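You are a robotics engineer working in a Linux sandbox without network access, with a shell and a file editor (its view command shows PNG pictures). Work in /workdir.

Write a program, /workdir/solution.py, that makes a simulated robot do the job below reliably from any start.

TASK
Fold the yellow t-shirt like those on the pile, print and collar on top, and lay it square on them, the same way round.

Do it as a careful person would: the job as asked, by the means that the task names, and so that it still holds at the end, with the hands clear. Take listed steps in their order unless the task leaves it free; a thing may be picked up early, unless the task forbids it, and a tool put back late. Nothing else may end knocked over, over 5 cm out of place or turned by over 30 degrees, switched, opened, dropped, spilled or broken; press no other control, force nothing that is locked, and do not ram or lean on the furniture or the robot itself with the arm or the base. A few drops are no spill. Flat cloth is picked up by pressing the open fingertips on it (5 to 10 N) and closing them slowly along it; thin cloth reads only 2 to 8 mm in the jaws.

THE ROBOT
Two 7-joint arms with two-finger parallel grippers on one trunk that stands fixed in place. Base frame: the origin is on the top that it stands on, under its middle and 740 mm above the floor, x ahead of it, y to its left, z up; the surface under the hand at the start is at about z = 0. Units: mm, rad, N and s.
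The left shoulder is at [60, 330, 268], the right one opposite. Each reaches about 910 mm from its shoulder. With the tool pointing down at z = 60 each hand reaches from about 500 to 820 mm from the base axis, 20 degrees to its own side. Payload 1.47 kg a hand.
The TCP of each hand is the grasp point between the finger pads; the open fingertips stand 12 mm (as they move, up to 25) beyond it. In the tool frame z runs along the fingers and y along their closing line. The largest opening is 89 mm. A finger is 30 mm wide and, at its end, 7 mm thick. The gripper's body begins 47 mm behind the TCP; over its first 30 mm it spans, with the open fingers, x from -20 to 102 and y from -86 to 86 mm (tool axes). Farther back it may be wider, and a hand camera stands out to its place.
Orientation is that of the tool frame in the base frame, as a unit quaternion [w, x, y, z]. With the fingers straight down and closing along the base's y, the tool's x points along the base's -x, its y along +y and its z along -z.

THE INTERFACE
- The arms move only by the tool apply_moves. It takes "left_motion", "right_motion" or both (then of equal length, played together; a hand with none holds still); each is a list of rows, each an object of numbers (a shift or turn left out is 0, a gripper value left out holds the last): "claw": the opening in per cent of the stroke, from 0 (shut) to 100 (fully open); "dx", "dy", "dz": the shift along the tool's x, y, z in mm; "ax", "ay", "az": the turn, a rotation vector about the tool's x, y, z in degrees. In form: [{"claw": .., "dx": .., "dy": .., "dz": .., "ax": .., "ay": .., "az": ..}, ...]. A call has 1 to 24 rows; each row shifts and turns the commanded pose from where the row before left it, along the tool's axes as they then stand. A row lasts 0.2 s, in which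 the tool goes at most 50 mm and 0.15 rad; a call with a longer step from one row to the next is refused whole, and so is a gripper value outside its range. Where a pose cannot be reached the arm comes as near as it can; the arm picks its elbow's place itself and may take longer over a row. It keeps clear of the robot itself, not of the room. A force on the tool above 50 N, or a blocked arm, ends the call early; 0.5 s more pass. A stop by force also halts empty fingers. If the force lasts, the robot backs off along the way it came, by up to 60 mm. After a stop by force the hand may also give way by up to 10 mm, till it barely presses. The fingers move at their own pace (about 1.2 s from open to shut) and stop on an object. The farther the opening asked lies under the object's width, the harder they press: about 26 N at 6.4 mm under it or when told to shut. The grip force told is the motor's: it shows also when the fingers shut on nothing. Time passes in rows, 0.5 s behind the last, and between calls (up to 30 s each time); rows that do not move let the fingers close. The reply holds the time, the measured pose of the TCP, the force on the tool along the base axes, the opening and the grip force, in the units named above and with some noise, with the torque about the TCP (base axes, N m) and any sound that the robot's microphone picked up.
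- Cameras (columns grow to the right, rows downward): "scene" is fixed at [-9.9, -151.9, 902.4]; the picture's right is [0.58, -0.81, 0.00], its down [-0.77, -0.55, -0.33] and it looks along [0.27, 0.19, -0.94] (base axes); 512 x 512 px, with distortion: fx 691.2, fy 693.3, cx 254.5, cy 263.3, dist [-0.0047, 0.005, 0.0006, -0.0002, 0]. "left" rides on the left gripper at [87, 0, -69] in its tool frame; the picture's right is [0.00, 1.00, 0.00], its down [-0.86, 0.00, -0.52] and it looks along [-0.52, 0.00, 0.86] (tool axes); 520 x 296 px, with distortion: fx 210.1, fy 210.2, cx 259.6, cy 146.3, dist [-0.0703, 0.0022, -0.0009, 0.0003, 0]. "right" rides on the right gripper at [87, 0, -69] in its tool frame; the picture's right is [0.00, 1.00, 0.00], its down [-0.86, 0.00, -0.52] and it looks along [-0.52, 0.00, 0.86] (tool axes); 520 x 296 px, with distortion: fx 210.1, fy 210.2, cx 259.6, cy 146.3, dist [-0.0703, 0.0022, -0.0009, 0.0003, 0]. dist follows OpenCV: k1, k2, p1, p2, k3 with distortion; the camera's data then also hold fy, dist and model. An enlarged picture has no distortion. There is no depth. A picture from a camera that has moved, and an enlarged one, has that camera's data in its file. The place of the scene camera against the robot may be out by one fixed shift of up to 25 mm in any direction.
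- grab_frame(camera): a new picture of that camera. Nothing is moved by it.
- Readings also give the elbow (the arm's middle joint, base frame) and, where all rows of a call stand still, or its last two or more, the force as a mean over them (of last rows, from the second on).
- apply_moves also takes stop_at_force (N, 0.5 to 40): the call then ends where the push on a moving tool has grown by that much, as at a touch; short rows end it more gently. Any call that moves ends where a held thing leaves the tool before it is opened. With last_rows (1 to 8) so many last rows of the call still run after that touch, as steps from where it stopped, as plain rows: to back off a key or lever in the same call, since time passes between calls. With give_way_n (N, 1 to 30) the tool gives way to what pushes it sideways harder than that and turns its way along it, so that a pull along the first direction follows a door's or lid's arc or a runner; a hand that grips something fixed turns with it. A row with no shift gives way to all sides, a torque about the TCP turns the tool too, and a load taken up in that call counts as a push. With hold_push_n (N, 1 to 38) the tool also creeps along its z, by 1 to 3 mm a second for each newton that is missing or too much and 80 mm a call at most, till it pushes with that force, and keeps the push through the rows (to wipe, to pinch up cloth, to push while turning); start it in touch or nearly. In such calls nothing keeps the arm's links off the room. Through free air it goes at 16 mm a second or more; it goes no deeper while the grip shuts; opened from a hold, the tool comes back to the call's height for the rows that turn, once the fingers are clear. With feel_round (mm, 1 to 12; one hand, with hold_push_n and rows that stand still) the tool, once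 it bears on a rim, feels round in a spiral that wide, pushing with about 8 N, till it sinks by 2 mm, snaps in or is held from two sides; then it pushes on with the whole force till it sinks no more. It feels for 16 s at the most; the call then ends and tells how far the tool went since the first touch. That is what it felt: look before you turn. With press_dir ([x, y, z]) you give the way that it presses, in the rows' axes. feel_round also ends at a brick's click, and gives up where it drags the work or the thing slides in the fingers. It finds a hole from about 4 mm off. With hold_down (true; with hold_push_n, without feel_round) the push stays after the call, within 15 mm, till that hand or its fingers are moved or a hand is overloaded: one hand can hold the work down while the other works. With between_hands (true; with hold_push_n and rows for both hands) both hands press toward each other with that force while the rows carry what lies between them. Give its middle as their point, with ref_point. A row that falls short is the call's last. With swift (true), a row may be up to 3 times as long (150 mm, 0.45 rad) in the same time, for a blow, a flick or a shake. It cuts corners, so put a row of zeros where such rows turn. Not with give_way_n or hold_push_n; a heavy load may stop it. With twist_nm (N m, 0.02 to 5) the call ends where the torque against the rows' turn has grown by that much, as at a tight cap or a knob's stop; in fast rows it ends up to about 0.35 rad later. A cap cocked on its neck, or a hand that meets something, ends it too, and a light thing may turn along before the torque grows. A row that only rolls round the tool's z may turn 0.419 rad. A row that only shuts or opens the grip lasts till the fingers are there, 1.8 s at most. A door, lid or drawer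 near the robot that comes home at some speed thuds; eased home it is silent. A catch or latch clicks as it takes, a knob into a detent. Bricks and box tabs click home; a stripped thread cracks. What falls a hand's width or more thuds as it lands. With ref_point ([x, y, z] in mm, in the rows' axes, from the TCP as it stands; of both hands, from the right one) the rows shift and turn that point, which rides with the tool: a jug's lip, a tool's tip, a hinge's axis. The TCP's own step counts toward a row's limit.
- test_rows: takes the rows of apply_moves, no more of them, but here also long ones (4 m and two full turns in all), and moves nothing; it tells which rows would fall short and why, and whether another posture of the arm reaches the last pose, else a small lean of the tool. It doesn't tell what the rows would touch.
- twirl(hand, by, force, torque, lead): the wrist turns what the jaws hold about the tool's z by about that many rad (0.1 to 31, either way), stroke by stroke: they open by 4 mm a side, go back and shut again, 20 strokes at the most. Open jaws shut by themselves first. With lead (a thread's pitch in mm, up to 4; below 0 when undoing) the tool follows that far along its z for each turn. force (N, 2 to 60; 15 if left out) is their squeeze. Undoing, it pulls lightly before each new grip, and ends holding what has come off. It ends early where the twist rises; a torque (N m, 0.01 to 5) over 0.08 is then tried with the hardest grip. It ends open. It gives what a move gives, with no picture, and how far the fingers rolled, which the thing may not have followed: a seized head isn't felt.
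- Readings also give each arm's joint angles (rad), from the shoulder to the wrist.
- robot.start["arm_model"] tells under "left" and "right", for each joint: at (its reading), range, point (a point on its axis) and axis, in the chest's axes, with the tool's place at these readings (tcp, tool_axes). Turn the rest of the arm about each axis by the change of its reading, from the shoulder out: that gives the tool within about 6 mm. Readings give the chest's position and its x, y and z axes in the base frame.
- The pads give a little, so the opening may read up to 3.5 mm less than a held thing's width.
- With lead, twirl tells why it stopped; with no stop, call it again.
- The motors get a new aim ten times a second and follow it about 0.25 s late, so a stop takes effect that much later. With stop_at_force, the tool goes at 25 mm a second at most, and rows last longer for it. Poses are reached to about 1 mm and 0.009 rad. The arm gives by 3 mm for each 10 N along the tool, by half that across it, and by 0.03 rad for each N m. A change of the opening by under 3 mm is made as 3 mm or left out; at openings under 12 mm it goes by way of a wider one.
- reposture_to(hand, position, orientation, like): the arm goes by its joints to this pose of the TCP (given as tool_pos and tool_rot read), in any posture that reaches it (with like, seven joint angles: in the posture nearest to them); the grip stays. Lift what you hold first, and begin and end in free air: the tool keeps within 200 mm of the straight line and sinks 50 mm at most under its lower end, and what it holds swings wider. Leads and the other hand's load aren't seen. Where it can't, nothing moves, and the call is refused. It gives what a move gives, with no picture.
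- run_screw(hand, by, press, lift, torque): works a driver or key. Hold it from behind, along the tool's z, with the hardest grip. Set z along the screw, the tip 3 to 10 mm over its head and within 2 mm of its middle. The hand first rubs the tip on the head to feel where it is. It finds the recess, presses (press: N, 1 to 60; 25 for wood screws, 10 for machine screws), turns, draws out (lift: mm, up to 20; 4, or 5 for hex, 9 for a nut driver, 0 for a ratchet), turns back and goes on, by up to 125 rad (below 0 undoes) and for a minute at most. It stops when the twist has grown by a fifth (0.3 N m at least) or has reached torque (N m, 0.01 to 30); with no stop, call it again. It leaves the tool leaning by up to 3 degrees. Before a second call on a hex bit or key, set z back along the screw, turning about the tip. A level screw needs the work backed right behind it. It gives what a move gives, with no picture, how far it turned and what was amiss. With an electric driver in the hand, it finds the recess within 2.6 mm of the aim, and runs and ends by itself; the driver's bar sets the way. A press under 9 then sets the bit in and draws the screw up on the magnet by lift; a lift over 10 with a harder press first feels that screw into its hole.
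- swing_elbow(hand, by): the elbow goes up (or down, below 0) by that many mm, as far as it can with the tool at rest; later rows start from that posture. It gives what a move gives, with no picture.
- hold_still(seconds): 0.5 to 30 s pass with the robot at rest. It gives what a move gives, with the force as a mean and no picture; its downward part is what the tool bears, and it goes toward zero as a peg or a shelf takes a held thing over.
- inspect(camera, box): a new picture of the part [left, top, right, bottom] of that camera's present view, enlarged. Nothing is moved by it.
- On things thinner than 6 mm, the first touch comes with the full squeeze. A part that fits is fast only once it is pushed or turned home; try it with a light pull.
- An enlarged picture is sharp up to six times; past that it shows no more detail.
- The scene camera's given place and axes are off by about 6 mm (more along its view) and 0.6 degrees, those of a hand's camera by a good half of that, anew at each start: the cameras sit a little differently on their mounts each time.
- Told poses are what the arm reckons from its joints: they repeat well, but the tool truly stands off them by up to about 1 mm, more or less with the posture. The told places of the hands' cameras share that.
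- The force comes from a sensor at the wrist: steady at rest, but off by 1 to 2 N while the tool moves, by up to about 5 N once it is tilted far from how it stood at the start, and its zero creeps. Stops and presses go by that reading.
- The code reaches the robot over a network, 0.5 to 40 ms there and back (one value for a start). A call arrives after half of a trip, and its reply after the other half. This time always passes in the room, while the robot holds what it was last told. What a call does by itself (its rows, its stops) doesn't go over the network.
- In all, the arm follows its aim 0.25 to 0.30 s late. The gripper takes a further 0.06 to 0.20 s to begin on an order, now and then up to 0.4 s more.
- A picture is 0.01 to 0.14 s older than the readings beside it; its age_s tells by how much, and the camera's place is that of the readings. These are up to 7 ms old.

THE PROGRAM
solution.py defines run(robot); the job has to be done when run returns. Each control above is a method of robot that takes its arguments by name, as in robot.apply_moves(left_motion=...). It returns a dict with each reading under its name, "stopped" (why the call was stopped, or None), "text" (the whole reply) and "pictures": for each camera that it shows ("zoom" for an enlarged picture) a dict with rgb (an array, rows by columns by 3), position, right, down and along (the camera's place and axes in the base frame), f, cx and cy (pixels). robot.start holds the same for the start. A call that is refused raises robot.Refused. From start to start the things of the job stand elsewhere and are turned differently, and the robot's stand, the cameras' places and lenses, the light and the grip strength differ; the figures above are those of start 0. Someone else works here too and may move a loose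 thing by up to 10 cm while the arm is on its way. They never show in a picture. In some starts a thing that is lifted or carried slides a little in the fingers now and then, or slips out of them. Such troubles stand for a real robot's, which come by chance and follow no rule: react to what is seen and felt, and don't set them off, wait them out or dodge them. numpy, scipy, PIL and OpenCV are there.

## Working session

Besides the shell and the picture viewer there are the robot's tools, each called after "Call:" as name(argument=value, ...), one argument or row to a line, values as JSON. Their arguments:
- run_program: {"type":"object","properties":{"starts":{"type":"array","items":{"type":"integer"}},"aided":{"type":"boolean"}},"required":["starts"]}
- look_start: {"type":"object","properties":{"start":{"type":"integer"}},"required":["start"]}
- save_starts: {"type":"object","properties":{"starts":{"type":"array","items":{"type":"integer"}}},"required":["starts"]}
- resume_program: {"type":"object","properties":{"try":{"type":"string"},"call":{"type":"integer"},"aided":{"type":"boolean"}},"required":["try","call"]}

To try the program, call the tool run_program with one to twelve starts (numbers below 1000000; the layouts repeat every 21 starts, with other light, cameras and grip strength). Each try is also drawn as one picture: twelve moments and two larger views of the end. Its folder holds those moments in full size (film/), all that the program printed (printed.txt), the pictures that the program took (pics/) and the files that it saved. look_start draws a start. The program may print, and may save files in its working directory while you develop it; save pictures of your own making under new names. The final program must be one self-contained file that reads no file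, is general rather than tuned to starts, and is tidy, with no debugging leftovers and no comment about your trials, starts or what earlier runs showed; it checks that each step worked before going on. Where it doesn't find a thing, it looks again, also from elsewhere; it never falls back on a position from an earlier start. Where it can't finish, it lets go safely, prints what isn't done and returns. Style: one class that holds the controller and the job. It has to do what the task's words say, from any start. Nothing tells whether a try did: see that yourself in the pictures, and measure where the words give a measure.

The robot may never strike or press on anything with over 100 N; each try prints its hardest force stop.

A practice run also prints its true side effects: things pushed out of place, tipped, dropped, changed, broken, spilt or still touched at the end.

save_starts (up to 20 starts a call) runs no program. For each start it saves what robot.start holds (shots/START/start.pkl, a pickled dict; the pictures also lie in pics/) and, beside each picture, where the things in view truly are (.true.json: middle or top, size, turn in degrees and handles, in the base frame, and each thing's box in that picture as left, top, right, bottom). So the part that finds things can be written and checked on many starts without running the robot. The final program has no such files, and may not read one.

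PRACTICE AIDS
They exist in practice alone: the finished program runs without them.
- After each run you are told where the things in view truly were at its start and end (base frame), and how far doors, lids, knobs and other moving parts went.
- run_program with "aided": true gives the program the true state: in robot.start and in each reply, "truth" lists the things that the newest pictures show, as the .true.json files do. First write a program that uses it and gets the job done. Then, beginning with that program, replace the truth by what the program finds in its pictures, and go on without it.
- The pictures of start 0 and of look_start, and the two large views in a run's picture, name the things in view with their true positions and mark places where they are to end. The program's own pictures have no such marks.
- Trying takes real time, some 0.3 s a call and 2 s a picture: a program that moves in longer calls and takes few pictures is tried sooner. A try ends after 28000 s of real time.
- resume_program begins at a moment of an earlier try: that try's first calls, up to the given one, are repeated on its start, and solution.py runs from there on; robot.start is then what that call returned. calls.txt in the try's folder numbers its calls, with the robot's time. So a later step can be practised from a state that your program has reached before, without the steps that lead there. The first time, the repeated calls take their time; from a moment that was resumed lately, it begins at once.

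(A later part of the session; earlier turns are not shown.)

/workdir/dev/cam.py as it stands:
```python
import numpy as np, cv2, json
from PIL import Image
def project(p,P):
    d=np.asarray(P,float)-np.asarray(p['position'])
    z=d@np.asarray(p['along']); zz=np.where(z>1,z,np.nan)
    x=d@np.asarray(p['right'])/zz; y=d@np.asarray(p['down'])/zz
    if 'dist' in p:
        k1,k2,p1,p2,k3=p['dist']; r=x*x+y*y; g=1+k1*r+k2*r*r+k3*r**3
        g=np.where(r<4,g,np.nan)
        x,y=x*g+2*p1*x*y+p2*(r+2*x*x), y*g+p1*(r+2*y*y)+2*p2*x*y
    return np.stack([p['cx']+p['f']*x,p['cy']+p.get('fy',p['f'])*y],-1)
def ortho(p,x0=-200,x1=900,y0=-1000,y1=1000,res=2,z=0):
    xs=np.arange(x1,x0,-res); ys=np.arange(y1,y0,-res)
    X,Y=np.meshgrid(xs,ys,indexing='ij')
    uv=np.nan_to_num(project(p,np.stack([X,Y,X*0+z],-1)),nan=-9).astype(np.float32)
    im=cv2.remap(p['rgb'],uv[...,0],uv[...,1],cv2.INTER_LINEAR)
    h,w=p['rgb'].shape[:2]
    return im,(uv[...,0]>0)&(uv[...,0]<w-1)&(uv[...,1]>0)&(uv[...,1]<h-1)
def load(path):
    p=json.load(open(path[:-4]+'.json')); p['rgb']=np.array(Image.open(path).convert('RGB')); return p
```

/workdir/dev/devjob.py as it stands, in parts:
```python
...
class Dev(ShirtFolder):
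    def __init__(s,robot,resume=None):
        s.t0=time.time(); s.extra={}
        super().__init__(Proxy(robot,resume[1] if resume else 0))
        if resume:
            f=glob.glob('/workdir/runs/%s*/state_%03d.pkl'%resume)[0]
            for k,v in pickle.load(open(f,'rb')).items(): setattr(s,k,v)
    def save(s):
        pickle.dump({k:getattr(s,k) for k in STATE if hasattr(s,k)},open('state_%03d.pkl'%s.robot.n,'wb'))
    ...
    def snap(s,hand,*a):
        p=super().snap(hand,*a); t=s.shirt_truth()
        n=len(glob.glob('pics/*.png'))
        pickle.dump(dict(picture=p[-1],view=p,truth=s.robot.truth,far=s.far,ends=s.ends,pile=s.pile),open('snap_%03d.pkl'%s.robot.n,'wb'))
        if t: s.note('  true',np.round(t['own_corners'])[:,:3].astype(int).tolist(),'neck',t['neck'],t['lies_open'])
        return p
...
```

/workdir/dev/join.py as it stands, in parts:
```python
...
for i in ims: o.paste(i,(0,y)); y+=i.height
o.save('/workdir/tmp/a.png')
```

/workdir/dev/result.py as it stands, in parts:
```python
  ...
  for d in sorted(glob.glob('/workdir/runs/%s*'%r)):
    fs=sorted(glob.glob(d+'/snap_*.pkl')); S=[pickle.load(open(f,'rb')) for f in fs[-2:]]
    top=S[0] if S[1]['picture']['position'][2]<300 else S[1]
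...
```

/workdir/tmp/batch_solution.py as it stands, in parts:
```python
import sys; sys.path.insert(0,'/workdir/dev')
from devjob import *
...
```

```bash
cd /workdir; for s in 2 6 9 10 13; do echo "=== $s"; grep -v "true \|area\|> see_shirt\|> pinch\|> stretch\|crease" runs/042_start$s/log.txt | sed 's/np.float64//g; s/array//g; s/\(\.[0-9]\)[0-9]*/\1/g; s/stopped in row.*//' | cut -c1-170; done
```

```text
=== 2
[1s t=1 c1] > find_pile
[54s t=34 c26] calibrated left 5 [262.8 533.   60.5   1.5   0.1  -0.4] [ 2.3  1.2 -0.4] [2.4]
[58s t=36 c29]   pile Pile(centre=([221.6, 534.6]), collar=(-178.7), length=(215.3), width=(181.5), top=(60.5), mark=([-41.1,   1.7])) 564 [-496.  998.]
[64s t=39 c32] > trail [290. 368.]
[198s t=52 c36]   grip [6.4]
[444s t=68 c44] > trail [498.  40.]
[551s t=81 c48]   grip [3.5]
[723s t=98 c56] > spread [([360., 126.]), ([ 400., -350.])] 1 False
[779s t=111 c61]   grip [4.1, 3.2]
[844s t=115 c63]   span 480.0 None
[941s t=128 c71] > spread [([ 228., -116.]), ([556., 250.])] -1 False
[981s t=141 c76]   grip [5.2, 4.1]
[1061s t=146 c78]   span 480.0 None
[1162s t=161 c86] > lay_out [([505.9, 166.4]), ([ 508. , -147.8])] False
[1203s t=172 c91]   grip [3.2, 2.9]
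[1402s t=197 c103] > fold_side Lie(origin=([ 356., -204.]), axis=([0., 1.])) -1
[1447s t=206 c108]   grip [3.5, 4.1]
[1546s t=219 c119] > fold_side Lie(origin=([ 356., -204.]), axis=([0., 1.])) 1
[1584s t=229 c124]   grip [3.5, 3.5]
[1715s t=243 c135] strip [86. 87. 89. 91. 92. 92. 88. 88. 89. 91. 95. 98.] [86. 90. 89. 89. 91. 90. 92. 90. 89. 91. 93. 94.]
[1715s t=243 c135] strip widths [-3.4  6.6] length 426.3 neck -7.0
[1720s t=246 c138] > halve Lie(origin=([ 354.1, -211.9]), axis=([-0.,  1.]))
[1720s t=246 c138] halve [404.1 405.6] [-77.8  62.2]
[1776s t=262 c144]   grip [2.0, 1.7]
[1913s t=280 c152] packet [-5.7 16.6] crooked -1.1 print [59.3  8. ] neck -6.6
[1913s t=280 c152] picks 187.7 [-82.4  85.3] 211.1
[1913s t=280 c152] > bring_pile
[1913s t=280 c152] > check_pile
[1920s t=284 c155]   pile Pile(centre=([221.5, 533.6]), collar=(-178.7), length=(215.2), width=(182.2), top=(60.5), mark=([-41.3,   0.9])) 564 [-496.  998.]
[1923s t=284 c155] > shove 1 ('left', ([104.9, 531.2,   1.4,   1.2, -34. ,   0. ]), ([-1,  0])) plans 61/0.9 43/0.4 21/0.0
[1936s t=294 c159] > check_pile
[1940s t=296 c162]   pile Pile(centre=([242., 532.]), collar=(-180.0), length=(214.0), width=(182.0), top=(60.5), mark=([-41.8,  -0.5])) 564 [-496.  998.]
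[1943s t=296 c162] > shove 2 ('left', ([126. , 532. ,   1.4,   0. , -34. ,   0. ]), ([-1,  0])) plans 43/0.7 24/0.0
[1962s t=308 c166] > check_pile
[1966s t=310 c169]   pile Pile(centre=([275., 530.]), collar=(-180.0), length=(216.0), width=(182.0), top=(60.5), mark=([-42.1,  -0.8])) 564 [-496.  998.]
[1966s t=310 c169] > stack plans 24/0.1
[2037s t=325 c174]   grip [6.7, 5.5]
[2422s t=358 c191] square [-5. 27. 11. -3.] print off [16.3 -1.1]
[2422s t=358 c191] MISHAP the shirt does not lie square on the pile
[2422s t=358 c191] > return_pile
[2423s t=358 c191] > shove 3 ('left', ([392. , 530. ,  -0.9,   0. ,  24. ,   0. ]), ([1, 0]))
[2487s t=371 c195] > check_pile
[2491s t=373 c198]   pile Pile(centre=([207.9, 542.4]), collar=(-174.6), length=(236.7), width=(201.7), top=(60.5), mark=([-35.8,  13.7])) 564 [-496.  998.]
[2493s t=375 c199] END
=== 6
[1s t=1 c1] > find_pile
[57s t=38 c26] calibrated left 5 [252.9 526.5  62.7  -0.7  -0.4   3. ] [-0.4  0.2 -2.5] [3.1]
[65s t=42 c29]   pile Pile(centre=([218.6, 545.4]), collar=(149.4), length=(215.6), width=(182.0), top=(62.6), mark=([-39.8,  -2.1])) 568 [-504. 1004.]
[71s t=45 c32] > trail [272. 290.]
[202s t=56 c36]   grip [6.9]
[425s t=72 c44] > trail [522.  58.]
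[533s t=85 c48]   grip [4.4]
[719s t=105 c56] > spread [([424., 120.]), ([ 394., -362.])] 1 False
[775s t=117 c61]   grip [4.8, 4.4]
[839s t=122 c63]   span 480.0 None
[937s t=134 c71] > spread [([ 244., -104.]), ([554., 248.])] -1 False
[979s t=144 c76]   grip [4.8, 3.2]
[1045s t=149 c78]   span 480.0 None
[1175s t=164 c86] > lay_out [([480.7, 156.6]), ([ 508.9, -153.9])] False
[1227s t=175 c91]   grip [4.8, 5.5]
[1455s t=202 c103] > fold_side Lie(origin=([ 351.9, -213.4]), axis=([-0.,  1.])) -1
[1496s t=213 c108]   grip [3.2, 4.4]
[1624s t=228 c119] > fold_side Lie(origin=([ 351.9, -213.4]), axis=([-0.,  1.])) 1
[1669s t=239 c124]   grip [3.2, 3.9]
[1794s t=254 c135] strip [95. 95. 95. 93. 94. 92. 92. 92. 90. 92. 92. 92.] [85. 89. 93. 95. 94. 94. 94. 94. 92. 92. 92. 92.]
[1794s t=254 c135] strip widths [1.9 5.9] length 436.1 neck -6.0
[1800s t=256 c138] > halve Lie(origin=([ 340.9, -220. ]), axis=([-0.,  1.]))
[1800s t=256 c138] halve [412.8 411.2] [-78.7  61.3]
[1929s t=286 c151] > halve Lie(origin=([ 340.9, -220. ]), axis=([-0.,  1.]))
[1929s t=286 c151] halve [406.8 397.2] [-76.8  63.2]
[2057s t=307 c157]   grip [3.9, 2.1]
[2169s t=322 c165] packet [-3.9 10.4] crooked -1.0 print [58.4 12.6] neck -1.0
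[2169s t=322 c165] picks 188.2 [-80.9  79.9] 216.2
[2169s t=322 c165] > bring_pile
[2169s t=322 c165] > check_pile
[2177s t=327 c168]   pile Pile(centre=([218. , 545.6]), collar=(149.9), length=(215.2), width=(182.0), top=(62.6), mark=([-40.4,  -1.8])) 568 [-504. 1004.]
[2179s t=327 c168] > shove 9 ('left', ([117.1, 604. ,  -0.9, 509.9,  24. ,   0. ]), ([-1,  0])) plans 488/13.8 14/0.0
[2215s t=344 c172] > check_pile
[2220s t=347 c175]   pile Pile(centre=([361., 480.]), collar=(161.5), length=(226.5), width=(180.9), top=(62.6), mark=([-46.8,   1. ])) 568 [-504. 1004.]
[2221s t=347 c175] > stack plans 14/0.0
[2286s t=360 c180]   grip [6.4, 3.2]
[2645s t=393 c194] square [ 0.3 27.5 -5.4  2.8] print off [ 0.4 -2.5]
[2645s t=393 c194] MISHAP the shirt does not lie square on the pile
[2645s t=393 c194] > return_pile
[2646s t=393 c194] > shove 8 ('left', ([477. , 441.3,  -0.9, 341.6,  24. ,   0. ]), ([1, 0]))
[2729s t=408 c198] > check_pile
[2733s t=410 c201]   pile Pile(centre=([233.6, 534.4]), collar=(164.8), length=(231.9), width=(216.1), top=(62.6), mark=([-40.2,   8.3])) 568 [-504. 1004.]
[2735s t=412 c202] END
=== 9
[1s t=1 c1] > find_pile
[54s t=34 c26] calibrated left 5 [328.6 678.9  57.8  -3.7  -1.2   2.9] [-0.1 -2.6 -2.6] [5.6]
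[59s t=36 c29]   pile Pile(centre=([289.9, 689. ]), collar=(164.0), length=(216.5), width=(181.9), top=(57.8), mark=([-40.2,  -0.6])) 570 [-410. 1082.]
[65s t=39 c32] > trail [236. 476.]
[136s t=49 c36]   grip [4.0]
[390s t=66 c45] > spread [([486.,  96.]), ([ 376., -342.])] 1 False
[534s t=83 c50]   grip [3.2, 4.0]
[631s t=89 c52]   span 480.0 None
[786s t=106 c62] > spread [([254.,  62.]), ([ 538., -254.])] -1 True
[842s t=118 c67]   grip [3.2, 4.8]
[933s t=123 c69]   span 448.0 
[1056s t=138 c77] > lay_out [([512.4, 125. ]), ([ 477.9, -182.9])] True
[1096s t=151 c82]   grip [4.4, 4.0]
[1397s t=181 c96] > fold_side Lie(origin=([ 354.5, -227.7]), axis=([-0.,  1.])) -1
[1440s t=192 c101]   grip [3.2, 3.6]
[1557s t=205 c112] > fold_side Lie(origin=([ 354.5, -227.7]), axis=([-0.,  1.])) 1
[1595s t=218 c117]   grip [2.8, 2.4]
[1722s t=234 c128] strip [96. 96. 97. 96. 93. 91. 88. 87. 88. 89. 89. 88.] [99. 96. 95. 94. 94. 93. 90. 87. 86. 88. 89. 90.]
[1722s t=234 c128] > tuck Lie(origin=([ 351.3, -230. ]), axis=([-0.,  1.])) 30.0 1 88.2 10.3
[1768s t=244 c133]   grip [4.4]
[1844s t=253 c140] strip [79. 81. 82. 83. 82. 82. 82. 83. 87. 90. 92. 93.] [68. 73. 81. 83. 83. 85. 86. 88. 89. 89. 90. 88.]
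[1844s t=253 c140] strip widths [-17.3  -0.2] length 430.8 neck -5.6
[1849s t=255 c143] > halve Lie(origin=([ 381.6, -237.9]), axis=([-0.1,  1. ]))
[1849s t=255 c143] halve [400.6 410.9] [-75.4  64.6]
[1946s t=271 c148]   grip [2.4, 2.0]
[2096s t=287 c156] packet [-6.7  4.5] crooked 1.1 print [52.7  9.5] neck -2.2
[2096s t=287 c156] picks 188.5 [-71.4  74.8] 212.1
[2096s t=287 c156] > bring_pile
[2096s t=287 c156] > check_pile
[2103s t=291 c159]   pile Pile(centre=([289.9, 690.5]), collar=(165.9), length=(215.9), width=(181.4), top=(57.8), mark=([-40.2,   2.1])) 570 [-410. 1082.]
[2105s t=291 c159] > shove 5 ('left', ([176.4, 718.9,  -0.9, 526. ,  24. ,   0. ]), ([-1,  0])) plans 8639/178.4 13/0.0
[2132s t=306 c163] > check_pile
[2138s t=309 c166]   pile Pile(centre=([391.9, 667.5]), collar=(165.9), length=(216.4), width=(181.4), top=(57.8), mark=([-40.7,  -0.6])) 570 [-410. 1082.]
[2141s t=309 c166] > shove 15 ('left', ([416.1, 764.3,  -0.9, 436. ,  24. ,   0. ]), ([0, 1])) plans 8082/127.8 12/0.0
[2191s t=331 c170] > check_pile
[2198s t=335 c173]   pile Pile(centre=([322.9, 381.8]), collar=(166.2), length=(215.7), width=(182.7), top=(57.8), mark=([-40.5,  -0.8])) 570 [-410. 1082.]
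[2199s t=335 c173] > stack plans 12/0.0
[2258s t=348 c178]   grip [4.0, 3.6]
[2610s t=381 c198] square [15.7  7.1 -3.4 18.6] print off [-1.6 13.3]
[2610s t=381 c198] MISHAP the shirt does not lie square on the pile
[2610s t=381 c198] > return_pile
[2612s t=381 c198] > shove 15 ('left', ([299.1, 284.3,   3.8, 436.3, -46. ,   0. ]), ([ 0, -1]))
[2699s t=398 c202] > check_pile
[2705s t=403 c205]   pile Pile(centre=([363.3, 486.1]), collar=(168.6), length=(238.0), width=(216.1), top=(57.8), mark=([-36.6,   4.9])) 570 [-410. 1082.]
[2706s t=403 c205] > shove 4 ('left', ([488.8, 461. ,  -3.1, 348.7,  15. ,   0. ]), ([1, 0]))
[2756s t=415 c209] > check_pile
[2760s t=416 c212]   pile Pile(centre=([302.8, 494.9]), collar=(172.0), length=(234.4), width=(215.4), top=(57.8), mark=([-38.5,   4.1])) 570 [-410. 1082.]
[2762s t=416 c212] > shove 10 ('left', ([286.8, 379.3,   3.8, 442.1, -46. ,   0. ]), ([ 0, -1]))
[2811s t=433 c217] > check_pile
[2819s t=438 c221]   pile Pile(centre=([306.1, 554.4]), collar=(177.8), length=(235.9), width=(216.4), top=(57.8), mark=([-35.7,   6.4])) 570 [-410. 1082.]
[2821s t=438 c221] > shove 1 ('left', ([433. , 549.7,  -0.9, 357.9,  24. ,   0. ]), ([1, 0]))
[2837s t=449 c225] > check_pile
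[2841s t=451 c228]   pile Pile(centre=([302. , 556.2]), collar=(177.8), length=(232.2), width=(215.6), top=(57.8), mark=([-39.4,   4.1])) 570 [-410. 1082.]
[2843s t=451 c228] > shove 7 ('left', ([297.6, 439.4,   3.8, 447.9, -46. ,   0. ]), ([ 0, -1]))
[2894s t=467 c232] > check_pile
[2901s t=472 c235]   pile Pile(centre=([307.1, 624.6]), collar=(176.7), length=(235.8), width=(216.1), top=(57.8), mark=([-36.1,   6.4])) 570 [-410. 1082.]
[2902s t=472 c235] > shove 1 ('left', ([433.8, 617.4,  -0.9, 356.8,  24. ,   0. ]), ([1, 0]))
[2919s t=481 c239] > check_pile
[2923s t=482 c242]   pile Pile(centre=([302.9, 625.2]), collar=(177.7), length=(234.2), width=(215.1), top=(57.8), mark=([-38.1,   3.6])) 570 [-410. 1082.]
[2927s t=485 c243] END
=== 10
[1s t=1 c1] > find_pile
[49s t=31 c26] calibrated left 5 [320.2 102.9  57.9   0.3   0.4  -0.9] [-3.9  2.5  3.7] [8.]
[52s t=33 c29]   pile Pile(centre=([281.3, 110.5]), collar=(169.1), length=(219.2), width=(184.1), top=(57.9), mark=([-41.1,   0.8])) 574 [-904.  604.]
[67s t=41 c34] > shove 12 ('left', ([262.3,  11.2,  -0.9, 619.2,  24. ,   0. ]), ([ 0, -1])) plans 11/0.0
[112s t=62 c39] > check_pile
[117s t=64 c42]   pile Pile(centre=([325.4, 345.9]), collar=(171.5), length=(219.2), width=(191.9), top=(57.9), mark=([-41.1,  -3.1])) 574 [-904.  604.]
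[126s t=69 c46] > trail [262. -90.]
[189s t=78 c50]   grip [6.7]
[386s t=95 c58] > spread [([392., 188.]), ([ 338., -278.])] 1 False
[479s t=108 c63]   grip [5.5, 3.7]
[563s t=113 c65]   span 473.0 
[696s t=127 c73] > lay_out [([ 249.1, -163.2]), ([288. , 153.1])] True
[740s t=138 c78]   grip [3.7, 3.3]
[960s t=165 c91] > fold_side Lie(origin=([ 351.2, -246. ]), axis=([-0.,  1.])) -1
[1009s t=176 c96]   grip [3.3, 4.1]
[1113s t=190 c107] > fold_side Lie(origin=([ 351.2, -246. ]), axis=([-0.,  1.])) 1
[1157s t=203 c112]   grip [3.7, 3.0]
[1280s t=219 c123] strip [92. 95. 97. 97. 97. 99. 99. 96. 96. 94. 96. 98.] [96. 99. 99. 97. 97. 95. 96. 96. 94. 96. 96. 98.]
[1280s t=219 c123] strip widths [0.1 4.1] length 441.6 neck -2.7
[1284s t=222 c126] > halve Lie(origin=([ 344.2, -251.9]), axis=([0., 1.]))
[1284s t=222 c126] halve [415.4 416.5] [-74.  66.]
[1392s t=249 c139] > halve Lie(origin=([ 344.2, -251.9]), axis=([0., 1.]))
[1392s t=249 c139] halve [411.4 406.5] [-76.9  63.1]
[1584s t=278 c152] > halve Lie(origin=([ 344.2, -251.9]), axis=([0., 1.]))
[1584s t=278 c152] halve [405.3 392.5] [-73.5  66.5]
[1634s t=292 c158]   grip [3.7, 2.2]
[1792s t=308 c166] packet [-7.  18.3] crooked -3.7 print [69.1 11.8] neck -25.9
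[1792s t=308 c166] picks 189.6 [-90.1  86.3] 216.8
[1792s t=308 c166] > bring_pile
[1792s t=308 c166] > check_pile
[1801s t=312 c169]   pile Pile(centre=([325.9, 345.8]), collar=(171.7), length=(219.3), width=(192.0), top=(57.9), mark=([-41.,  -3.])) 574 [-904.  604.]
[1801s t=312 c169] > stack plans 11/0.0
[1882s t=327 c174]   grip [4.8, 3.7]
[2279s t=358 c189] square [22.4 18.7 -0.1 16.3] print off [7.6 1.3]
[2279s t=358 c189] MISHAP the shirt does not lie square on the pile
[2279s t=358 c189] > return_pile
[2280s t=358 c189] > shove 12 ('left', ([341. , 449.8,  -0.9, 441.7,  24. ,   0. ]), ([0, 1]))
[2496s t=377 c193] > check_pile
[2504s t=382 c197]   pile Pile(centre=([308.8, 116.3]), collar=(173.5), length=(242.6), width=(237.6), top=(57.9), mark=([-28.2,  -1.5])) 574 [-904.  604.]
[2505s t=382 c197] > shove 1 ('left', ([438.2, 101.6,  -0.9, 353.5,  24. ,   0. ]), ([1, 0]))
[2562s t=391 c201] > check_pile
[2567s t=393 c204]   pile Pile(centre=([308. , 115.7]), collar=(173.4), length=(240.7), width=(236.7), top=(57.9), mark=([-29.4,  -1.1])) 574 [-904.  604.]
[2568s t=393 c204] > shove 1 ('left', ([436.5, 100.9,  -0.9, 353.4,  24. ,   0. ]), ([1, 0]))
[2616s t=402 c208] > check_pile
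[2619s t=404 c211]   pile Pile(centre=([307.8, 116. ]), collar=(173.5), length=(240.5), width=(236.6), top=(57.9), mark=([-29.7,  -1.1])) 574 [-904.  604.]
[2620s t=404 c211] > shove 1 ('left', ([436.2, 101.4,  -0.9, 353.5,  24. ,   0. ]), ([1, 0]))
[2645s t=413 c215] > check_pile
[2648s t=415 c218]   pile Pile(centre=([307.9, 115.7]), collar=(173.4), length=(240.4), width=(236.7), top=(57.9), mark=([-29.7,  -1. ])) 574 [-904.  604.]
[2649s t=415 c218] > shove 1 ('left', ([436.3, 100.9,  -0.9, 353.4,  24. ,   0. ]), ([1, 0]))
[2674s t=424 c222] > check_pile
[2678s t=427 c225]   pile Pile(centre=([307.8, 116.2]), collar=(173.3), length=(240.8), width=(236.5), top=(57.9), mark=([-29.7,  -1.1])) 574 [-904.  604.]
[2679s t=427 c225] > shove 1 ('left', ([436.4, 101.2,  -0.9, 353.3,  24. ,   0. ]), ([1, 0]))
[2701s t=436 c229] > check_pile
[2705s t=438 c232]   pile Pile(centre=([307.9, 115.9]), collar=(173.3), length=(240.6), width=(236.3), top=(57.9), mark=([-29.8,  -1. ])) 574 [-904.  604.]
[2708s t=441 c233] END
=== 13
[1s t=1 c1] > find_pile
[53s t=34 c26] calibrated left 5 [258.2 630.   58.5  -2.1   2.    0.1] [-1.9 -0.   0.2] [1.8]
[59s t=36 c29]   pile Pile(centre=([217.4, 637.2]), collar=(174.2), length=(215.5), width=(181.3), top=(58.5), mark=([-41.4,   3. ])) 522 [-444. 1028.]
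[64s t=39 c32] > trail [192. 440.]
[230s t=58 c37]   grip [6.4]
[531s t=83 c47] > spread [([386., 340.]), ([ 456., -120.])] 1 False
[583s t=96 c52]   grip [4.8, 4.4]
[673s t=101 c54]   span 466.0 
[812s t=117 c62] > lay_out [([ 244.5, -100.9]), ([295.9, 211.6])] True
[848s t=128 c67]   grip [3.6, 4.0]
[1059s t=154 c78] > fold_side Lie(origin=([ 326.7, -211.8]), axis=([-0.,  1.])) -1
[1113s t=166 c83]   grip [4.8, 2.4]
[1239s t=180 c94] > fold_side Lie(origin=([ 326.7, -211.8]), axis=([-0.,  1.])) 1
[1277s t=190 c99]   grip [3.6, 4.0]
[1386s t=204 c110] strip [81. 86. 87. 88. 89. 90. 91. 90. 87. 88. 89. 87.] [87. 88. 87. 88. 89. 90. 89. 90. 88. 87. 87. 91.]
[1386s t=204 c110] strip widths [-7.  -1.2] length 435.1 neck -1.8
[1390s t=207 c113] > halve Lie(origin=([ 325.6, -225.5]), axis=([-0.,  1.]))
[1390s t=207 c113] halve [412.6 410.7] [-73.2  66.8]
[1460s t=223 c119]   grip [2.4, 2.0]
[1597s t=239 c127] packet [-4.5  5.1] crooked -0.7 print [49.4 12.1] neck 7.9
[1597s t=239 c127] picks 189.9 [-76.3  76.3] 210.9
[1597s t=239 c127] > bring_pile
[1597s t=239 c127] > check_pile
[1604s t=244 c130]   pile Pile(centre=([216.5, 637.7]), collar=(174.8), length=(215.6), width=(181.0), top=(58.5), mark=([-41.9,   3.7])) 522 [-444. 1028.]
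[1607s t=244 c130] > shove 7 ('left', ([100.2, 648.3,  -0.9, 534.8,  24. ,   0. ]), ([-1,  0])) plans 1077/18.0 11/0.1
[1637s t=263 c135] > check_pile
[1643s t=267 c138]   pile Pile(centre=([362. , 629.3]), collar=(175.1), length=(215.4), width=(181.4), top=(58.5), mark=([-41.4,   2.5])) 522 [-444. 1028.]
[1647s t=267 c138] > shove 13 ('left', ([370.4, 728.6,  -0.9, 445.1,  24. ,   0. ]), ([0, 1])) plans 1816/50.2 10/0.0
[1689s t=290 c142] > check_pile
[1695s t=293 c145]   pile Pile(centre=([347.4, 375. ]), collar=(175.6), length=(215.6), width=(182.3), top=(58.5), mark=([-42.1,   1.2])) 522 [-444. 1028.]
[1695s t=293 c145] > stack plans 9/0.0
[1754s t=306 c150]   grip [4.4, 2.8]
[2097s t=336 c165] square [18.3 29.4 -4.7 -4.4] print off [-15.   -4.5]
[2097s t=336 c165] MISHAP the shirt does not lie square on the pile
[2097s t=336 c165] > return_pile
[2098s t=336 c165] > shove 13 ('left', ([339.7, 275.1,   3.8, 445.6, -46. ,   0. ]), ([ 0, -1]))
[2206s t=352 c169] > check_pile
[2214s t=356 c172]   pile Pile(centre=([369. , 486.2]), collar=(-180.0), length=(240.0), width=(206.4), top=(58.5), mark=([-52.9,  13. ])) 522 [-444. 1028.]
[2215s t=356 c172] > shove 8 ('left', ([369. , 374. ,   1.4,  90. , -34. ,   0. ]), ([ 0, -1]))
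[2288s t=369 c176] > check_pile
[2294s t=374 c179]   pile Pile(centre=([367.6, 538.2]), collar=(-173.3), length=(243.9), width=(208.9), top=(58.5), mark=([-50.9,  10.5])) 522 [-444. 1028.]
[2295s t=374 c179] > shove 6 ('left', ([380.7, 425.5,  -0.9, 276.7,  24. ,   0. ]), ([ 0, -1]))
[2396s t=386 c183] > check_pile
[2401s t=389 c186]   pile Pile(centre=([353.2, 625.6]), collar=(-166.1), length=(243.4), width=(214.5), top=(58.5), mark=([-50.9,   7.6])) 522 [-444. 1028.]
[2402s t=389 c186] > shove 2 ('left', ([381. , 512.6,  -0.9, 283.9,  24. ,   0. ]), ([ 0, -1]))
[2461s t=399 c190] > check_pile
[2466s t=402 c193]   pile Pile(centre=([334.6, 664.6]), collar=(-158.9), length=(243.5), width=(216.4), top=(58.5), mark=([-50.7,   6.2])) 522 [-444. 1028.]
[2467s t=402 c193] > shove 6 ('left', ([456.6, 711.7,  -0.9,  21.1,  24. ,   0. ]), ([1, 0]))
[2602s t=417 c198] > check_pile
[2605s t=419 c201]   pile Pile(centre=([255.3, 622.9]), collar=(-150.7), length=(247.5), width=(209.7), top=(58.5), mark=([-51.7,   8. ])) 522 [-444. 1028.]
[2606s t=419 c201] > shove 1 ('left', ([371.2, 687.9,  -0.9,  29.3,  24. ,   0. ]), ([1, 0]))
[2623s t=428 c205] > check_pile
[2628s t=430 c208]   pile Pile(centre=([250.4, 616.8]), collar=(-148.6), length=(245.8), width=(214.2), top=(58.5), mark=([-52.8,   7.1])) 522 [-444. 1028.]
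[2630s t=432 c209] END
```

```bash
cd /workdir; cat > dev/ends.py <<'E'
"ends.py RUN... : packet before stacking and the top view after it"
import sys,glob,pickle,re; sys.path.insert(0,'/workdir/dev')
from cam import *
ims=[]
for r in sys.argv[1:]:
  for d in sorted(glob.glob('/workdir/runs/%s'%r)):
    log=open(d+'/log.txt').read()
    for pat in (r'c(\d+)\] packet',r'c(\d+)\] square'):
      m=re.findall(pat,log)
      if not m: ims.append(np.zeros((400,400,3),np.uint8)); continue
      fs=[f for f in sorted(glob.glob(d+'/snap_*.pkl')) if int(f[-7:-4])<=int(m[-1])]
      top=pickle.load(open(fs[-1],'rb')); p=top['pile']; sh=[t for t in top['truth'] or [] if 'own_corners' in t]
      if 'square' in pat: x,y=p.centre; z=p.top+22
      else: x,y=(sh[0]['middle'][:2] if sh else top['view'][0]['position'][:2]); z=10
      res=.8; box=[int(x)-160,int(x)+160,int(y)-160,int(y)+160]
      im=ortho(top['picture'],*box,res,z)[0].copy()[:400,:400]
      px=lambda q:(int((box[3]-q[1])/res),int((box[1]-q[0])/res))
      a=np.radians(p.collar); u=np.array([np.cos(a),np.sin(a)]); v=np.array([-u[1],u[0]])
      cv2.polylines(im,[np.array([px(p.centre+i*u*p.length/2+k*v*p.width/2) for i,k in((1,1),(1,-1),(-1,-1),(-1,1))])],True,(255,255,255),1)
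      for t in sh:
            for n,q in zip('HHSSN',t['own_corners']+[t['neck']]): cv2.putText(im,n,(px(q)[0]-4,px(q)[1]+4),0,.4,(255,0,0),1)
      cv2.putText(im,d.split('/')[-1],(4,14),0,.45,(255,255,255),1); ims.append(im)
while len(ims)%4: ims.append(ims[0]*0)
Image.fromarray(np.vstack([np.hstack(ims[i:i+4]) for i in range(0,len(ims),4)])).save('/workdir/tmp/a.png')
E
python3 dev/ends.py 042_start{2,6,9,10,13,3}
```

```text
Traceback (most recent call last):
  File "/workdir/dev/ends.py", line 14, in <module>
    else: x,y=(sh[0]['middle'][:2] if sh else top['view'][0]['position'][:2]); z=10
               ~~~~~^^^^^^^^^^
KeyError: 'middle'
```

View /workdir/tmp/a.png

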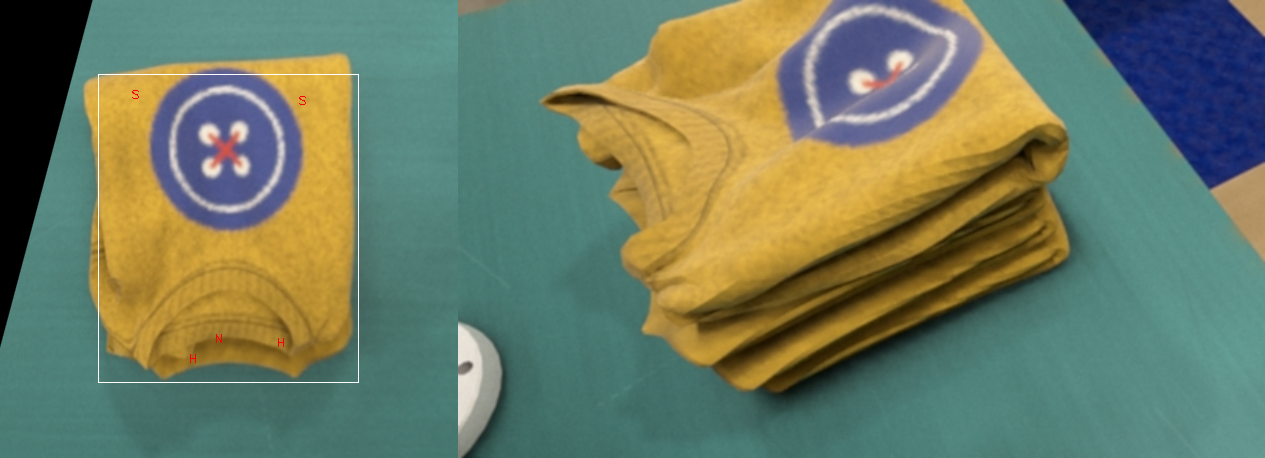

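```bash
cd /workdir; sed -i "s/sh\[0\]\['middle'\]\[:2\] if sh else top\['view'\]\[0\]\['position'\]\[:2\]/top['view'][0]['position'][:2]/" dev/ends.py; python3 dev/ends.py 042_start{2,6,9,10,13,3}
```

```text
(no output)
```

View /workdir/tmp/a.png

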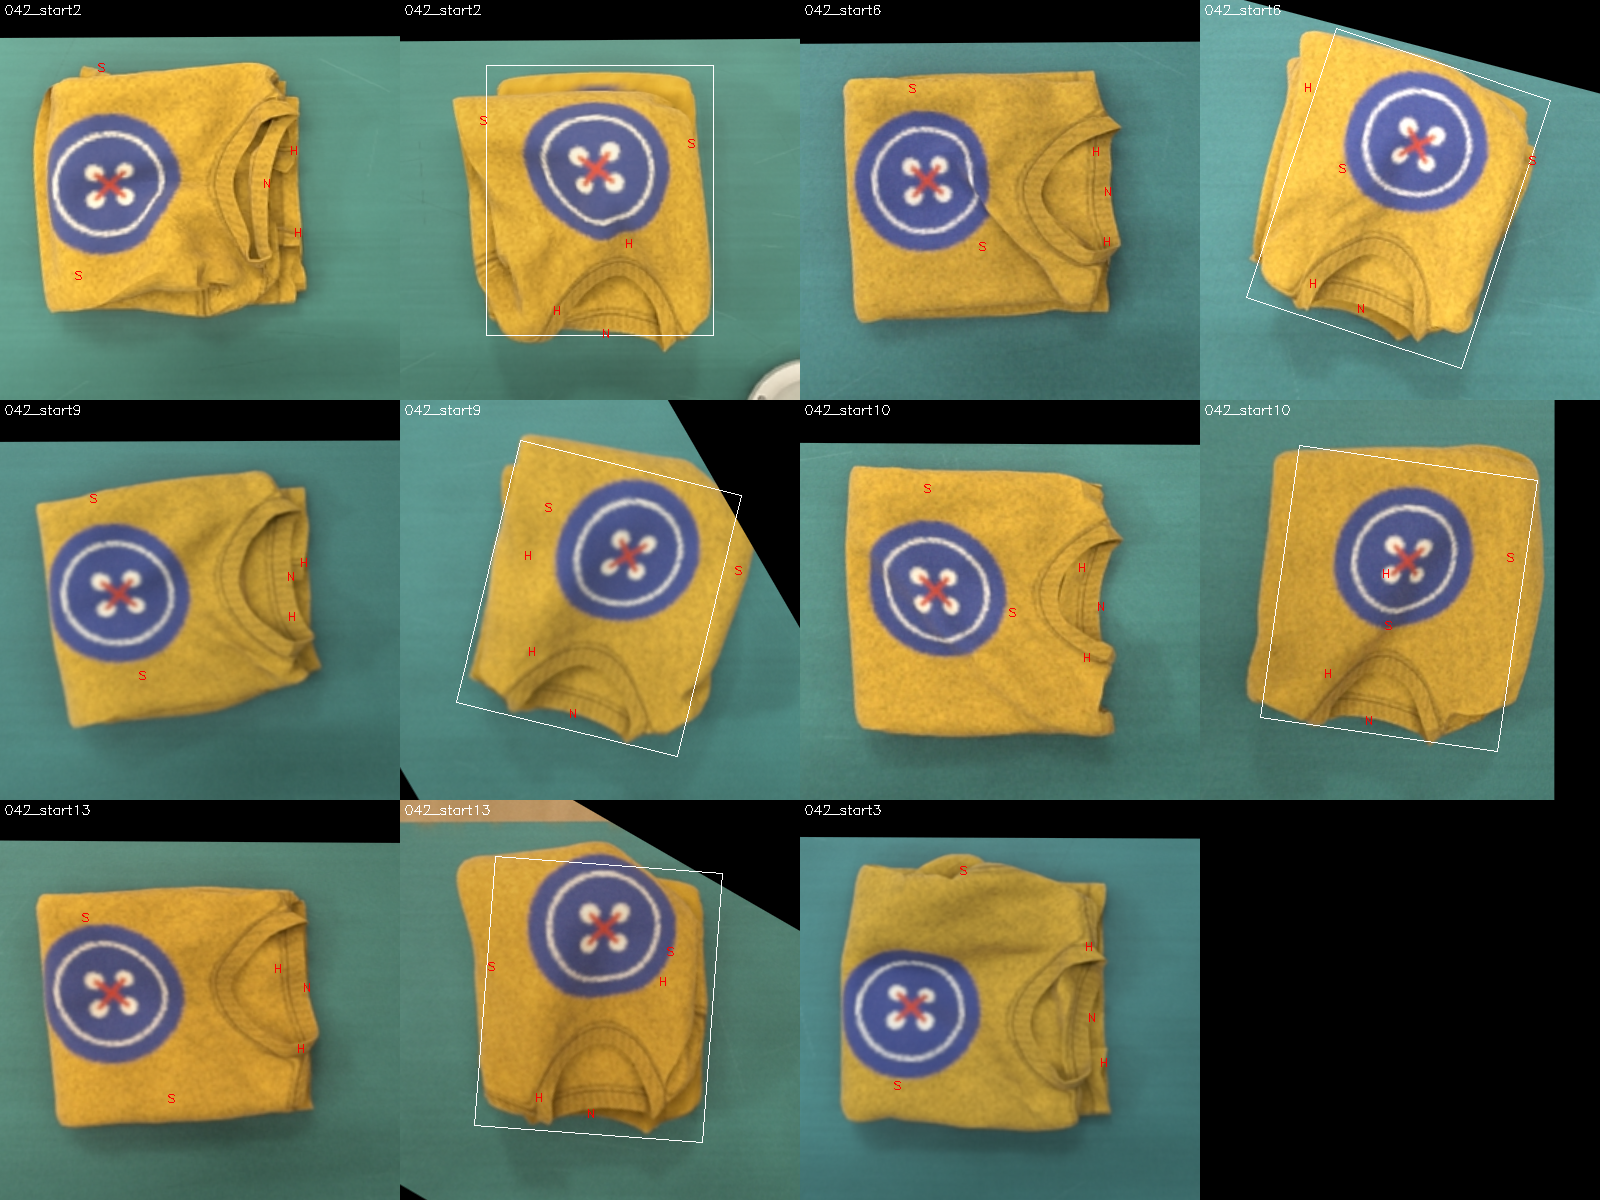

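```bash
cd /workdir; cat > dev/mv.py <<'E'
import sys,re,glob
r,a,b=sys.argv[1],int(sys.argv[2]),int(sys.argv[3])
for l in open(glob.glob('/workdir/runs/%s*/moves.txt'%r)[0] if 'start' not in r else '/workdir/runs/%s/moves.txt'%r):
    n=int(re.search(r' c(\d+)\]',l).group(1))
    if a<=n<=b:
        l=re.sub(r" T\[[^\]]*\]| e\[[^\]]*\]|_motion|'|, ",lambda m:',' if m.group(0)==', ' else '',l); l=l.replace('apply_moves ','').replace('reposture_to','rep')
        print(l.strip()[:230])
E
python3 dev/mv.py 042_start13 148 162; python3 dev/mv.py 042_start6 178 190;  python3 dev/mv.py 042_start9 176 190; python3 dev/mv.py 041 178 190
```

```text
[1706s t=302 c148] {left: 1,right: 1} l:[199,-217,110,3,0,0] F[-0.1,0.2,0.0] o40.8 q3=0.0 r:[448,-203,110,3,0,0] F[-0.1,0.3,-0.2] o40.4 q3=0.0
[1715s t=304 c149] {left: 4,right: 4} l:[247,-215,14,3,0,6] F[0.3,0.2,0.4] o41.2 q3=0.0 r:[399,-206,18,3,12,6] F[-0.1,0.4,-0.3] o40.4 q3=0.0
[1754s t=306 c150] {left: 7,right: 7,hold_push_n: 7.0} l:[246,-194,9,3,0,6] F[-0.2,-0.6,4.6] o4.4 q3=0.0 r:[396,-185,7,3,12,6] F[0.1,-0.9,3.0] o2.8 q3=0.0
[1789s t=307 c151] {left: 4,right: 4} l:[243,-173,90,3,0,1] F[0.1,0.0,0.1] o4.0 q3=0.0 r:[397,-165,92,3,12,12] F[0.0,-0.3,-0.1] o2.8 q3=0.0
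[1883s t=313 c152] {left: 24,right: 24} l:[339,189,291,-47,1,0] F[-0.1,0.1,0.0] o3.6 q3=-0.4 r:[440,77,291,-47,12,0] F[-0.1,0.2,-0.4] o2.8 q3=0.2
[1895s t=314 c153] {left: 2,right: 2} l:[358,236,292,-55,1,0] F[0.3,0.1,0.1] o3.6 q3=-0.5 r:[444,109,291,-55,12,0] F[-0.1,0.4,-0.1] o2.8 q3=0.2
[1913s t=316 c154] rep {hand: left} l:[358,235,289,-55,0,0] F[-0.2,0.1,0.0] o3.6 q3=0.0 r:[444,108,291,-55,12,0] F[0.0,0.3,-0.1] o2.8 q3=0.2
[1946s t=318 c155] {left: 8,right: 8} l:[464,444,289,-94,0,0] F[0.2,0.0,-0.2] o3.6 q3=-0.5 r:[449,290,291,-94,24,0] F[-0.1,0.0,-0.4] o2.8 q3=0.2
[1959s t=319 c156] rep {hand: left} l:[464,443,289,-94,0,0] F[0.1,-0.1,-0.4] o3.6 q3=-0.0 r:[449,290,291,-94,24,0] F[-0.1,0.1,-0.4] o2.8 q3=0.2
[1980s t=321 c157] hold_still {seconds: 1.0} l:[464,443,289,-94,0,0] F[0.0,0.0,-0.4] o3.6 q3=-0.0 r:[449,290,291,-94,24,0] F[0.0,0.3,-0.5] o2.8 q3=0.2
[2049s t=325 c158] {left: 17,right: 17} l:[278,458,85,-94,-12,12] F[0.1,-0.1,0.2] o3.6 q3=-0.5 r:[265,302,87,-79,0,12] F[0.2,0.2,0.0] o2.8 q3=0.0
[2069s t=326 c159] {left: 3,right: 3} l:[278,458,85,-94,-12,12] F[-0.1,0.0,0.1] o30.8 q3=-0.5 r:[263,303,87,-79,0,12] F[-0.1,0.4,0.2] o30.8 q3=0.0
[2082s t=328 c160] {left: 5,right: 5} l:[229,461,185,-94,-12,0] F[-0.4,-0.1,0.1] o30.8 q3=-0.3 r:[216,306,188,-64,12,0] F[0.1,0.3,0.0] o30.8 q3=0.2
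[2090s t=332 c161] rep {hand: right} l:[229,461,185,-94,-12,0] F[-0.4,0.0,0.1] o30.8 q3=-0.3 r:[400,-440,260,0,0,0] F[-0.2,0.0,0.0] o30.8 q3=-0.0
[2093s t=334 c162] rep {hand: left} l:[291,407,360,-30,-12,0] F[-0.2,0.4,0.0] o30.8 q3=0.0 r:[400,-440,260,0,0,0] F[-0.1,0.0,0.2] o30.8 q3=-0.0
[2233s t=356 c178] {left: 1,right: 1} l:[222,-208,110,3,0,0] F[-0.5,-0.6,0.3] o40.7 q3=0.0 r:[471,-196,110,3,0,0] F[0.6,-0.1,0.7] o40.7 q3=0.1
[2243s t=358 c179] {left: 4,right: 4} l:[266,-206,15,3,0,6] F[-0.5,-0.7,0.3] o40.7 q3=0.0 r:[426,-199,18,2,12,6] F[0.2,-0.8,1.3] o40.7 q3=-0.0
[2286s t=360 c180] {left: 7,right: 7,hold_push_n: 7.0} l:[265,-187,8,2,0,6] F[-0.6,-2.0,4.6] o6.4 q3=0.0 r:[424,-177,11,3,12,6] F[1.1,-1.3,2.1] o3.2 q3=0.0
[2307s t=361 c181] {left: 4,right: 4} l:[261,-164,90,3,0,1] F[-0.4,-0.4,-0.1] o6.0 q3=0.0 r:[425,-159,94,3,12,12] F[1.0,-1.3,1.3] o3.2 q3=0.0
[2381s t=367 c182] {left: 24,right: 24} l:[363,251,296,-56,0,0] F[-0.3,-0.6,-0.6] o5.3 q3=-0.5 r:[453,118,295,-57,12,0] F[0.6,-0.9,0.9] o3.2 q3=0.2
[2411s t=369 c183] rep {hand: left} l:[366,251,292,-57,0,0] F[-0.5,-0.4,-0.2] o5.3 q3=0.0 r:[453,118,295,-57,12,0] F[0.7,-0.9,1.0] o3.2 q3=0.2
[2450s t=372 c184] {left: 13,right: 13} l:[495,522,292,-108,0,0] F[-0.4,-0.7,-0.7] o5.3 q3=-0.6 r:[443,367,297,-93,36,12] F[0.4,-0.9,2.2] o3.2 q3=0.1
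[2472s t=374 c185] rep {hand: left} l:[495,521,292,-108,0,0] F[-0.4,-0.9,-0.4] o5.3 q3=-0.6 r:[442,367,296,-93,36,12] F[0.3,-0.6,2.3] o3.2 q3=0.1
[2486s t=375 c186] hold_still {seconds: 1.0} l:[495,521,292,-108,0,0] F[-0.4,-0.8,-0.2] o5.3 q3=-0.6 r:[442,367,296,-93,36,12] F[0.3,-0.6,2.2] o3.2 q3=0.1
[2577s t=379 c187] {left: 16,right: 16} l:[319,581,89,-93,0,12] F[-0.3,-0.8,-0.2] o5.3 q3=-0.8 r:[268,425,92,-93,24,0] F[0.8,-0.7,1.5] o3.2 q3=0.1
[2620s t=382 c188] {left: 3,right: 3} l:[319,581,89,-93,0,12] F[-0.3,-0.4,-0.2] o31.3 q3=-0.8 r:[268,425,93,-93,24,0] F[0.4,-1.0,1.8] o31.3 q3=0.1
[2636s t=384 c189] {left: 7,right: 7} l:[273,597,188,-108,0,0] F[-0.3,-0.3,-0.2] o31.3 q3=-0.7 r:[223,441,191,-93,36,-12] F[0.4,-1.8,3.2] o31.3 q3=0.3
[2640s t=389 c190] rep {hand: right} l:[273,597,188,-108,0,0] F[-0.4,-0.4,-0.2] o31.3 q3=-0.7 r:[400,-440,260,0,0,0] F[0.6,-0.5,0.3] o31.3 q3=-0.0
[2211s t=344 c176] {left: 1,right: 1} l:[261,-237,110,8,0,0] F[-0.1,0.4,-0.5] o40.4 q3=0.0 r:[509,-200,110,9,12,0] F[0.3,-0.2,-0.2] o41.2 q3=0.0
[2218s t=346 c177] {left: 4,right: 4} l:[313,-229,17,9,-12,6] F[-0.1,-0.1,0.0] o40.4 q3=-0.1 r:[457,-208,17,8,12,6] F[0.3,-0.4,-0.1] o41.2 q3=0.0
[2258s t=348 c178] {left: 7,right: 7,hold_push_n: 7.0} l:[312,-208,7,9,-12,6] F[0.0,-1.0,3.1] o4.0 q3=-0.1 r:[453,-189,6,8,12,6] F[0.8,-1.8,5.0] o3.6 q3=0.0
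[2284s t=349 c179] {left: 4,right: 4} l:[305,-189,92,9,0,0] F[0.1,0.4,-0.2] o3.6 q3=0.0 r:[449,-167,91,8,24,0] F[0.3,-0.5,-0.4] o3.2 q3=0.0
[2344s t=354 c180] {left: 24,right: 24} l:[367,212,291,-57,0,0] F[-0.3,0.4,-0.2] o3.2 q3=-0.4 r:[442,94,289,-57,12,0] F[0.3,-0.3,-0.2] o3.2 q3=0.2
[2356s t=356 c181] {left: 3,right: 3} l:[391,282,290,-71,0,0] F[-0.2,0.3,-0.8] o3.2 q3=-0.6 r:[434,145,288,-71,12,0] F[0.3,-0.3,-0.4] o3.2 q3=0.2
[2368s t=357 c183] {left: 3,right: 3} l:[414,345,291,-85,0,0] F[-0.5,0.7,-0.7] o3.2 q3=-0.7 r:[423,203,288,-85,12,0] F[0.3,-0.2,-0.1] o3.2 q3=0.2
[2400s t=358 c185] {left: 3,right: 3} l:[440,406,291,-99,0,0] F[0.0,0.1,-0.8] o3.2 q3=-0.9 r:[412,263,289,-89,12,8] F[0.4,-0.4,-0.3] o3.2 q3=0.1
[2425s t=360 c186] rep {hand: left} l:[439,406,288,-99,0,0] F[0.1,-0.3,-0.4] o3.2 q3=-0.0 r:[412,263,289,-89,12,8] F[0.3,-0.1,-0.2] o3.2 q3=0.1
[2437s t=362 c187] {left: 1,right: 1} l:[448,426,287,-104,0,0] F[-0.2,0.1,-0.3] o3.2 q3=-0.1 r:[408,283,290,-88,12,12] F[0.5,-0.2,-0.1] o3.2 q3=0.1
[2460s t=364 c188] hold_still {seconds: 1.0} l:[448,426,287,-104,0,0] F[-0.2,-0.1,-0.1] o3.2 q3=-0.1 r:[408,283,289,-88,12,12] F[0.5,0.2,-0.4] o3.2 q3=0.1
[2537s t=368 c189] {left: 16,right: 16} l:[268,469,84,-89,-24,12] F[0.6,0.6,0.2] o3.2 q3=-0.6 r:[228,326,85,-88,12,0] F[0.6,-0.2,0.1] o3.2 q3=0.2
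[2569s t=370 c190] {left: 3,right: 3} l:[268,469,84,-89,-24,12] F[0.4,0.8,0.4] o31.2 q3=-0.6 r:[228,326,85,-88,12,0] F[0.3,-0.3,0.1] o31.2 q3=0.2
[7s t=317 c178] rep {hand: left} l:[223,-227,111,-4,0,0] F[-0.7,0.5,-0.2] o88.8 q3=0.0 r:[400,-440,261,0,0,0] F[-0.8,-0.5,0.0] o30.9 q3=-0.0
[9s t=320 c179] rep {hand: right} l:[224,-228,111,-4,0,0] F[-0.1,0.2,0.2] o88.8 q3=0.0 r:[473,-249,110,-4,0,0] F[-0.9,-0.1,-0.3] o30.9 q3=0.0
[11s t=322 c180] {left: 1,right: 1} l:[224,-228,111,-4,0,0] F[0.0,0.2,0.0] o40.5 q3=0.0 r:[473,-249,110,-4,0,0] F[-0.8,-0.2,-0.2] o40.8 q3=0.0
[16s t=324 c181] {left: 4,right: 4} l:[272,-232,13,-5,0,6] F[0.2,0.3,0.3] o40.5 q3=-0.0 r:[426,-243,18,-5,12,6] F[-0.8,0.0,-0.2] o40.8 q3=0.0
[43s t=326 c182] {left: 7,right: 7,hold_push_n: 7.0} l:[275,-213,5,-5,0,6] F[-0.2,-1.4,5.6] o5.1 q3=-0.0 r:[426,-222,8,-5,12,6] F[-0.8,-1.8,4.5] o3.9 q3=0.0
[60s t=327 c183] {left: 4,right: 4} l:[273,-189,90,-5,0,0] F[0.3,0.5,-0.5] o4.5 q3=0.0 r:[428,-205,91,-4,12,12] F[-0.9,-0.1,-0.6] o3.3 q3=0.1
[108s t=333 c184] {left: 24,right: 24} l:[398,231,289,-61,0,0] F[0.4,0.6,0.1] o3.9 q3=-0.5 r:[469,95,289,-62,12,0] F[-0.9,-0.2,-0.4] o3.3 q3=0.3
[117s t=334 c185] {left: 3,right: 3} l:[426,296,288,-72,0,0] F[-0.1,0.3,0.2] o3.9 q3=-0.7 r:[471,148,288,-72,12,0] F[-0.8,0.0,-0.3] o3.3 q3=0.2
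[139s t=337 c186] rep {hand: left} l:[425,296,287,-72,0,0] F[-0.2,0.3,-0.2] o3.9 q3=-0.0 r:[471,147,288,-72,12,0] F[-0.6,0.0,-0.4] o3.3 q3=0.2
[171s t=339 c187] {left: 5,right: 5} l:[473,398,287,-90,0,0] F[0.2,-0.1,0.2] o3.9 q3=-0.2 r:[470,240,289,-90,12,12] F[-0.7,0.0,-0.7] o3.3 q3=0.1
[195s t=340 c188] hold_still {seconds: 1.0} l:[473,398,287,-90,0,0] F[0.3,-0.3,0.2] o3.9 q3=-0.2 r:[470,240,289,-90,12,12] F[-0.6,-0.2,-0.9] o3.3 q3=0.1
[259s t=344 c189] {left: 17,right: 17} l:[286,397,81,-90,-12,0] F[0.1,0.0,0.3] o3.9 q3=-0.5 r:[284,241,83,-75,0,12] F[-0.1,0.0,0.1] o3.3 q3=0.1
[281s t=346 c190] {left: 3,right: 3} l:[286,397,81,-90,-12,0] F[-0.2,0.3,0.4] o31.2 q3=-0.5 r:[284,241,82,-75,0,12] F[-0.8,-0.3,-0.5] o31.2 q3=0.1
```

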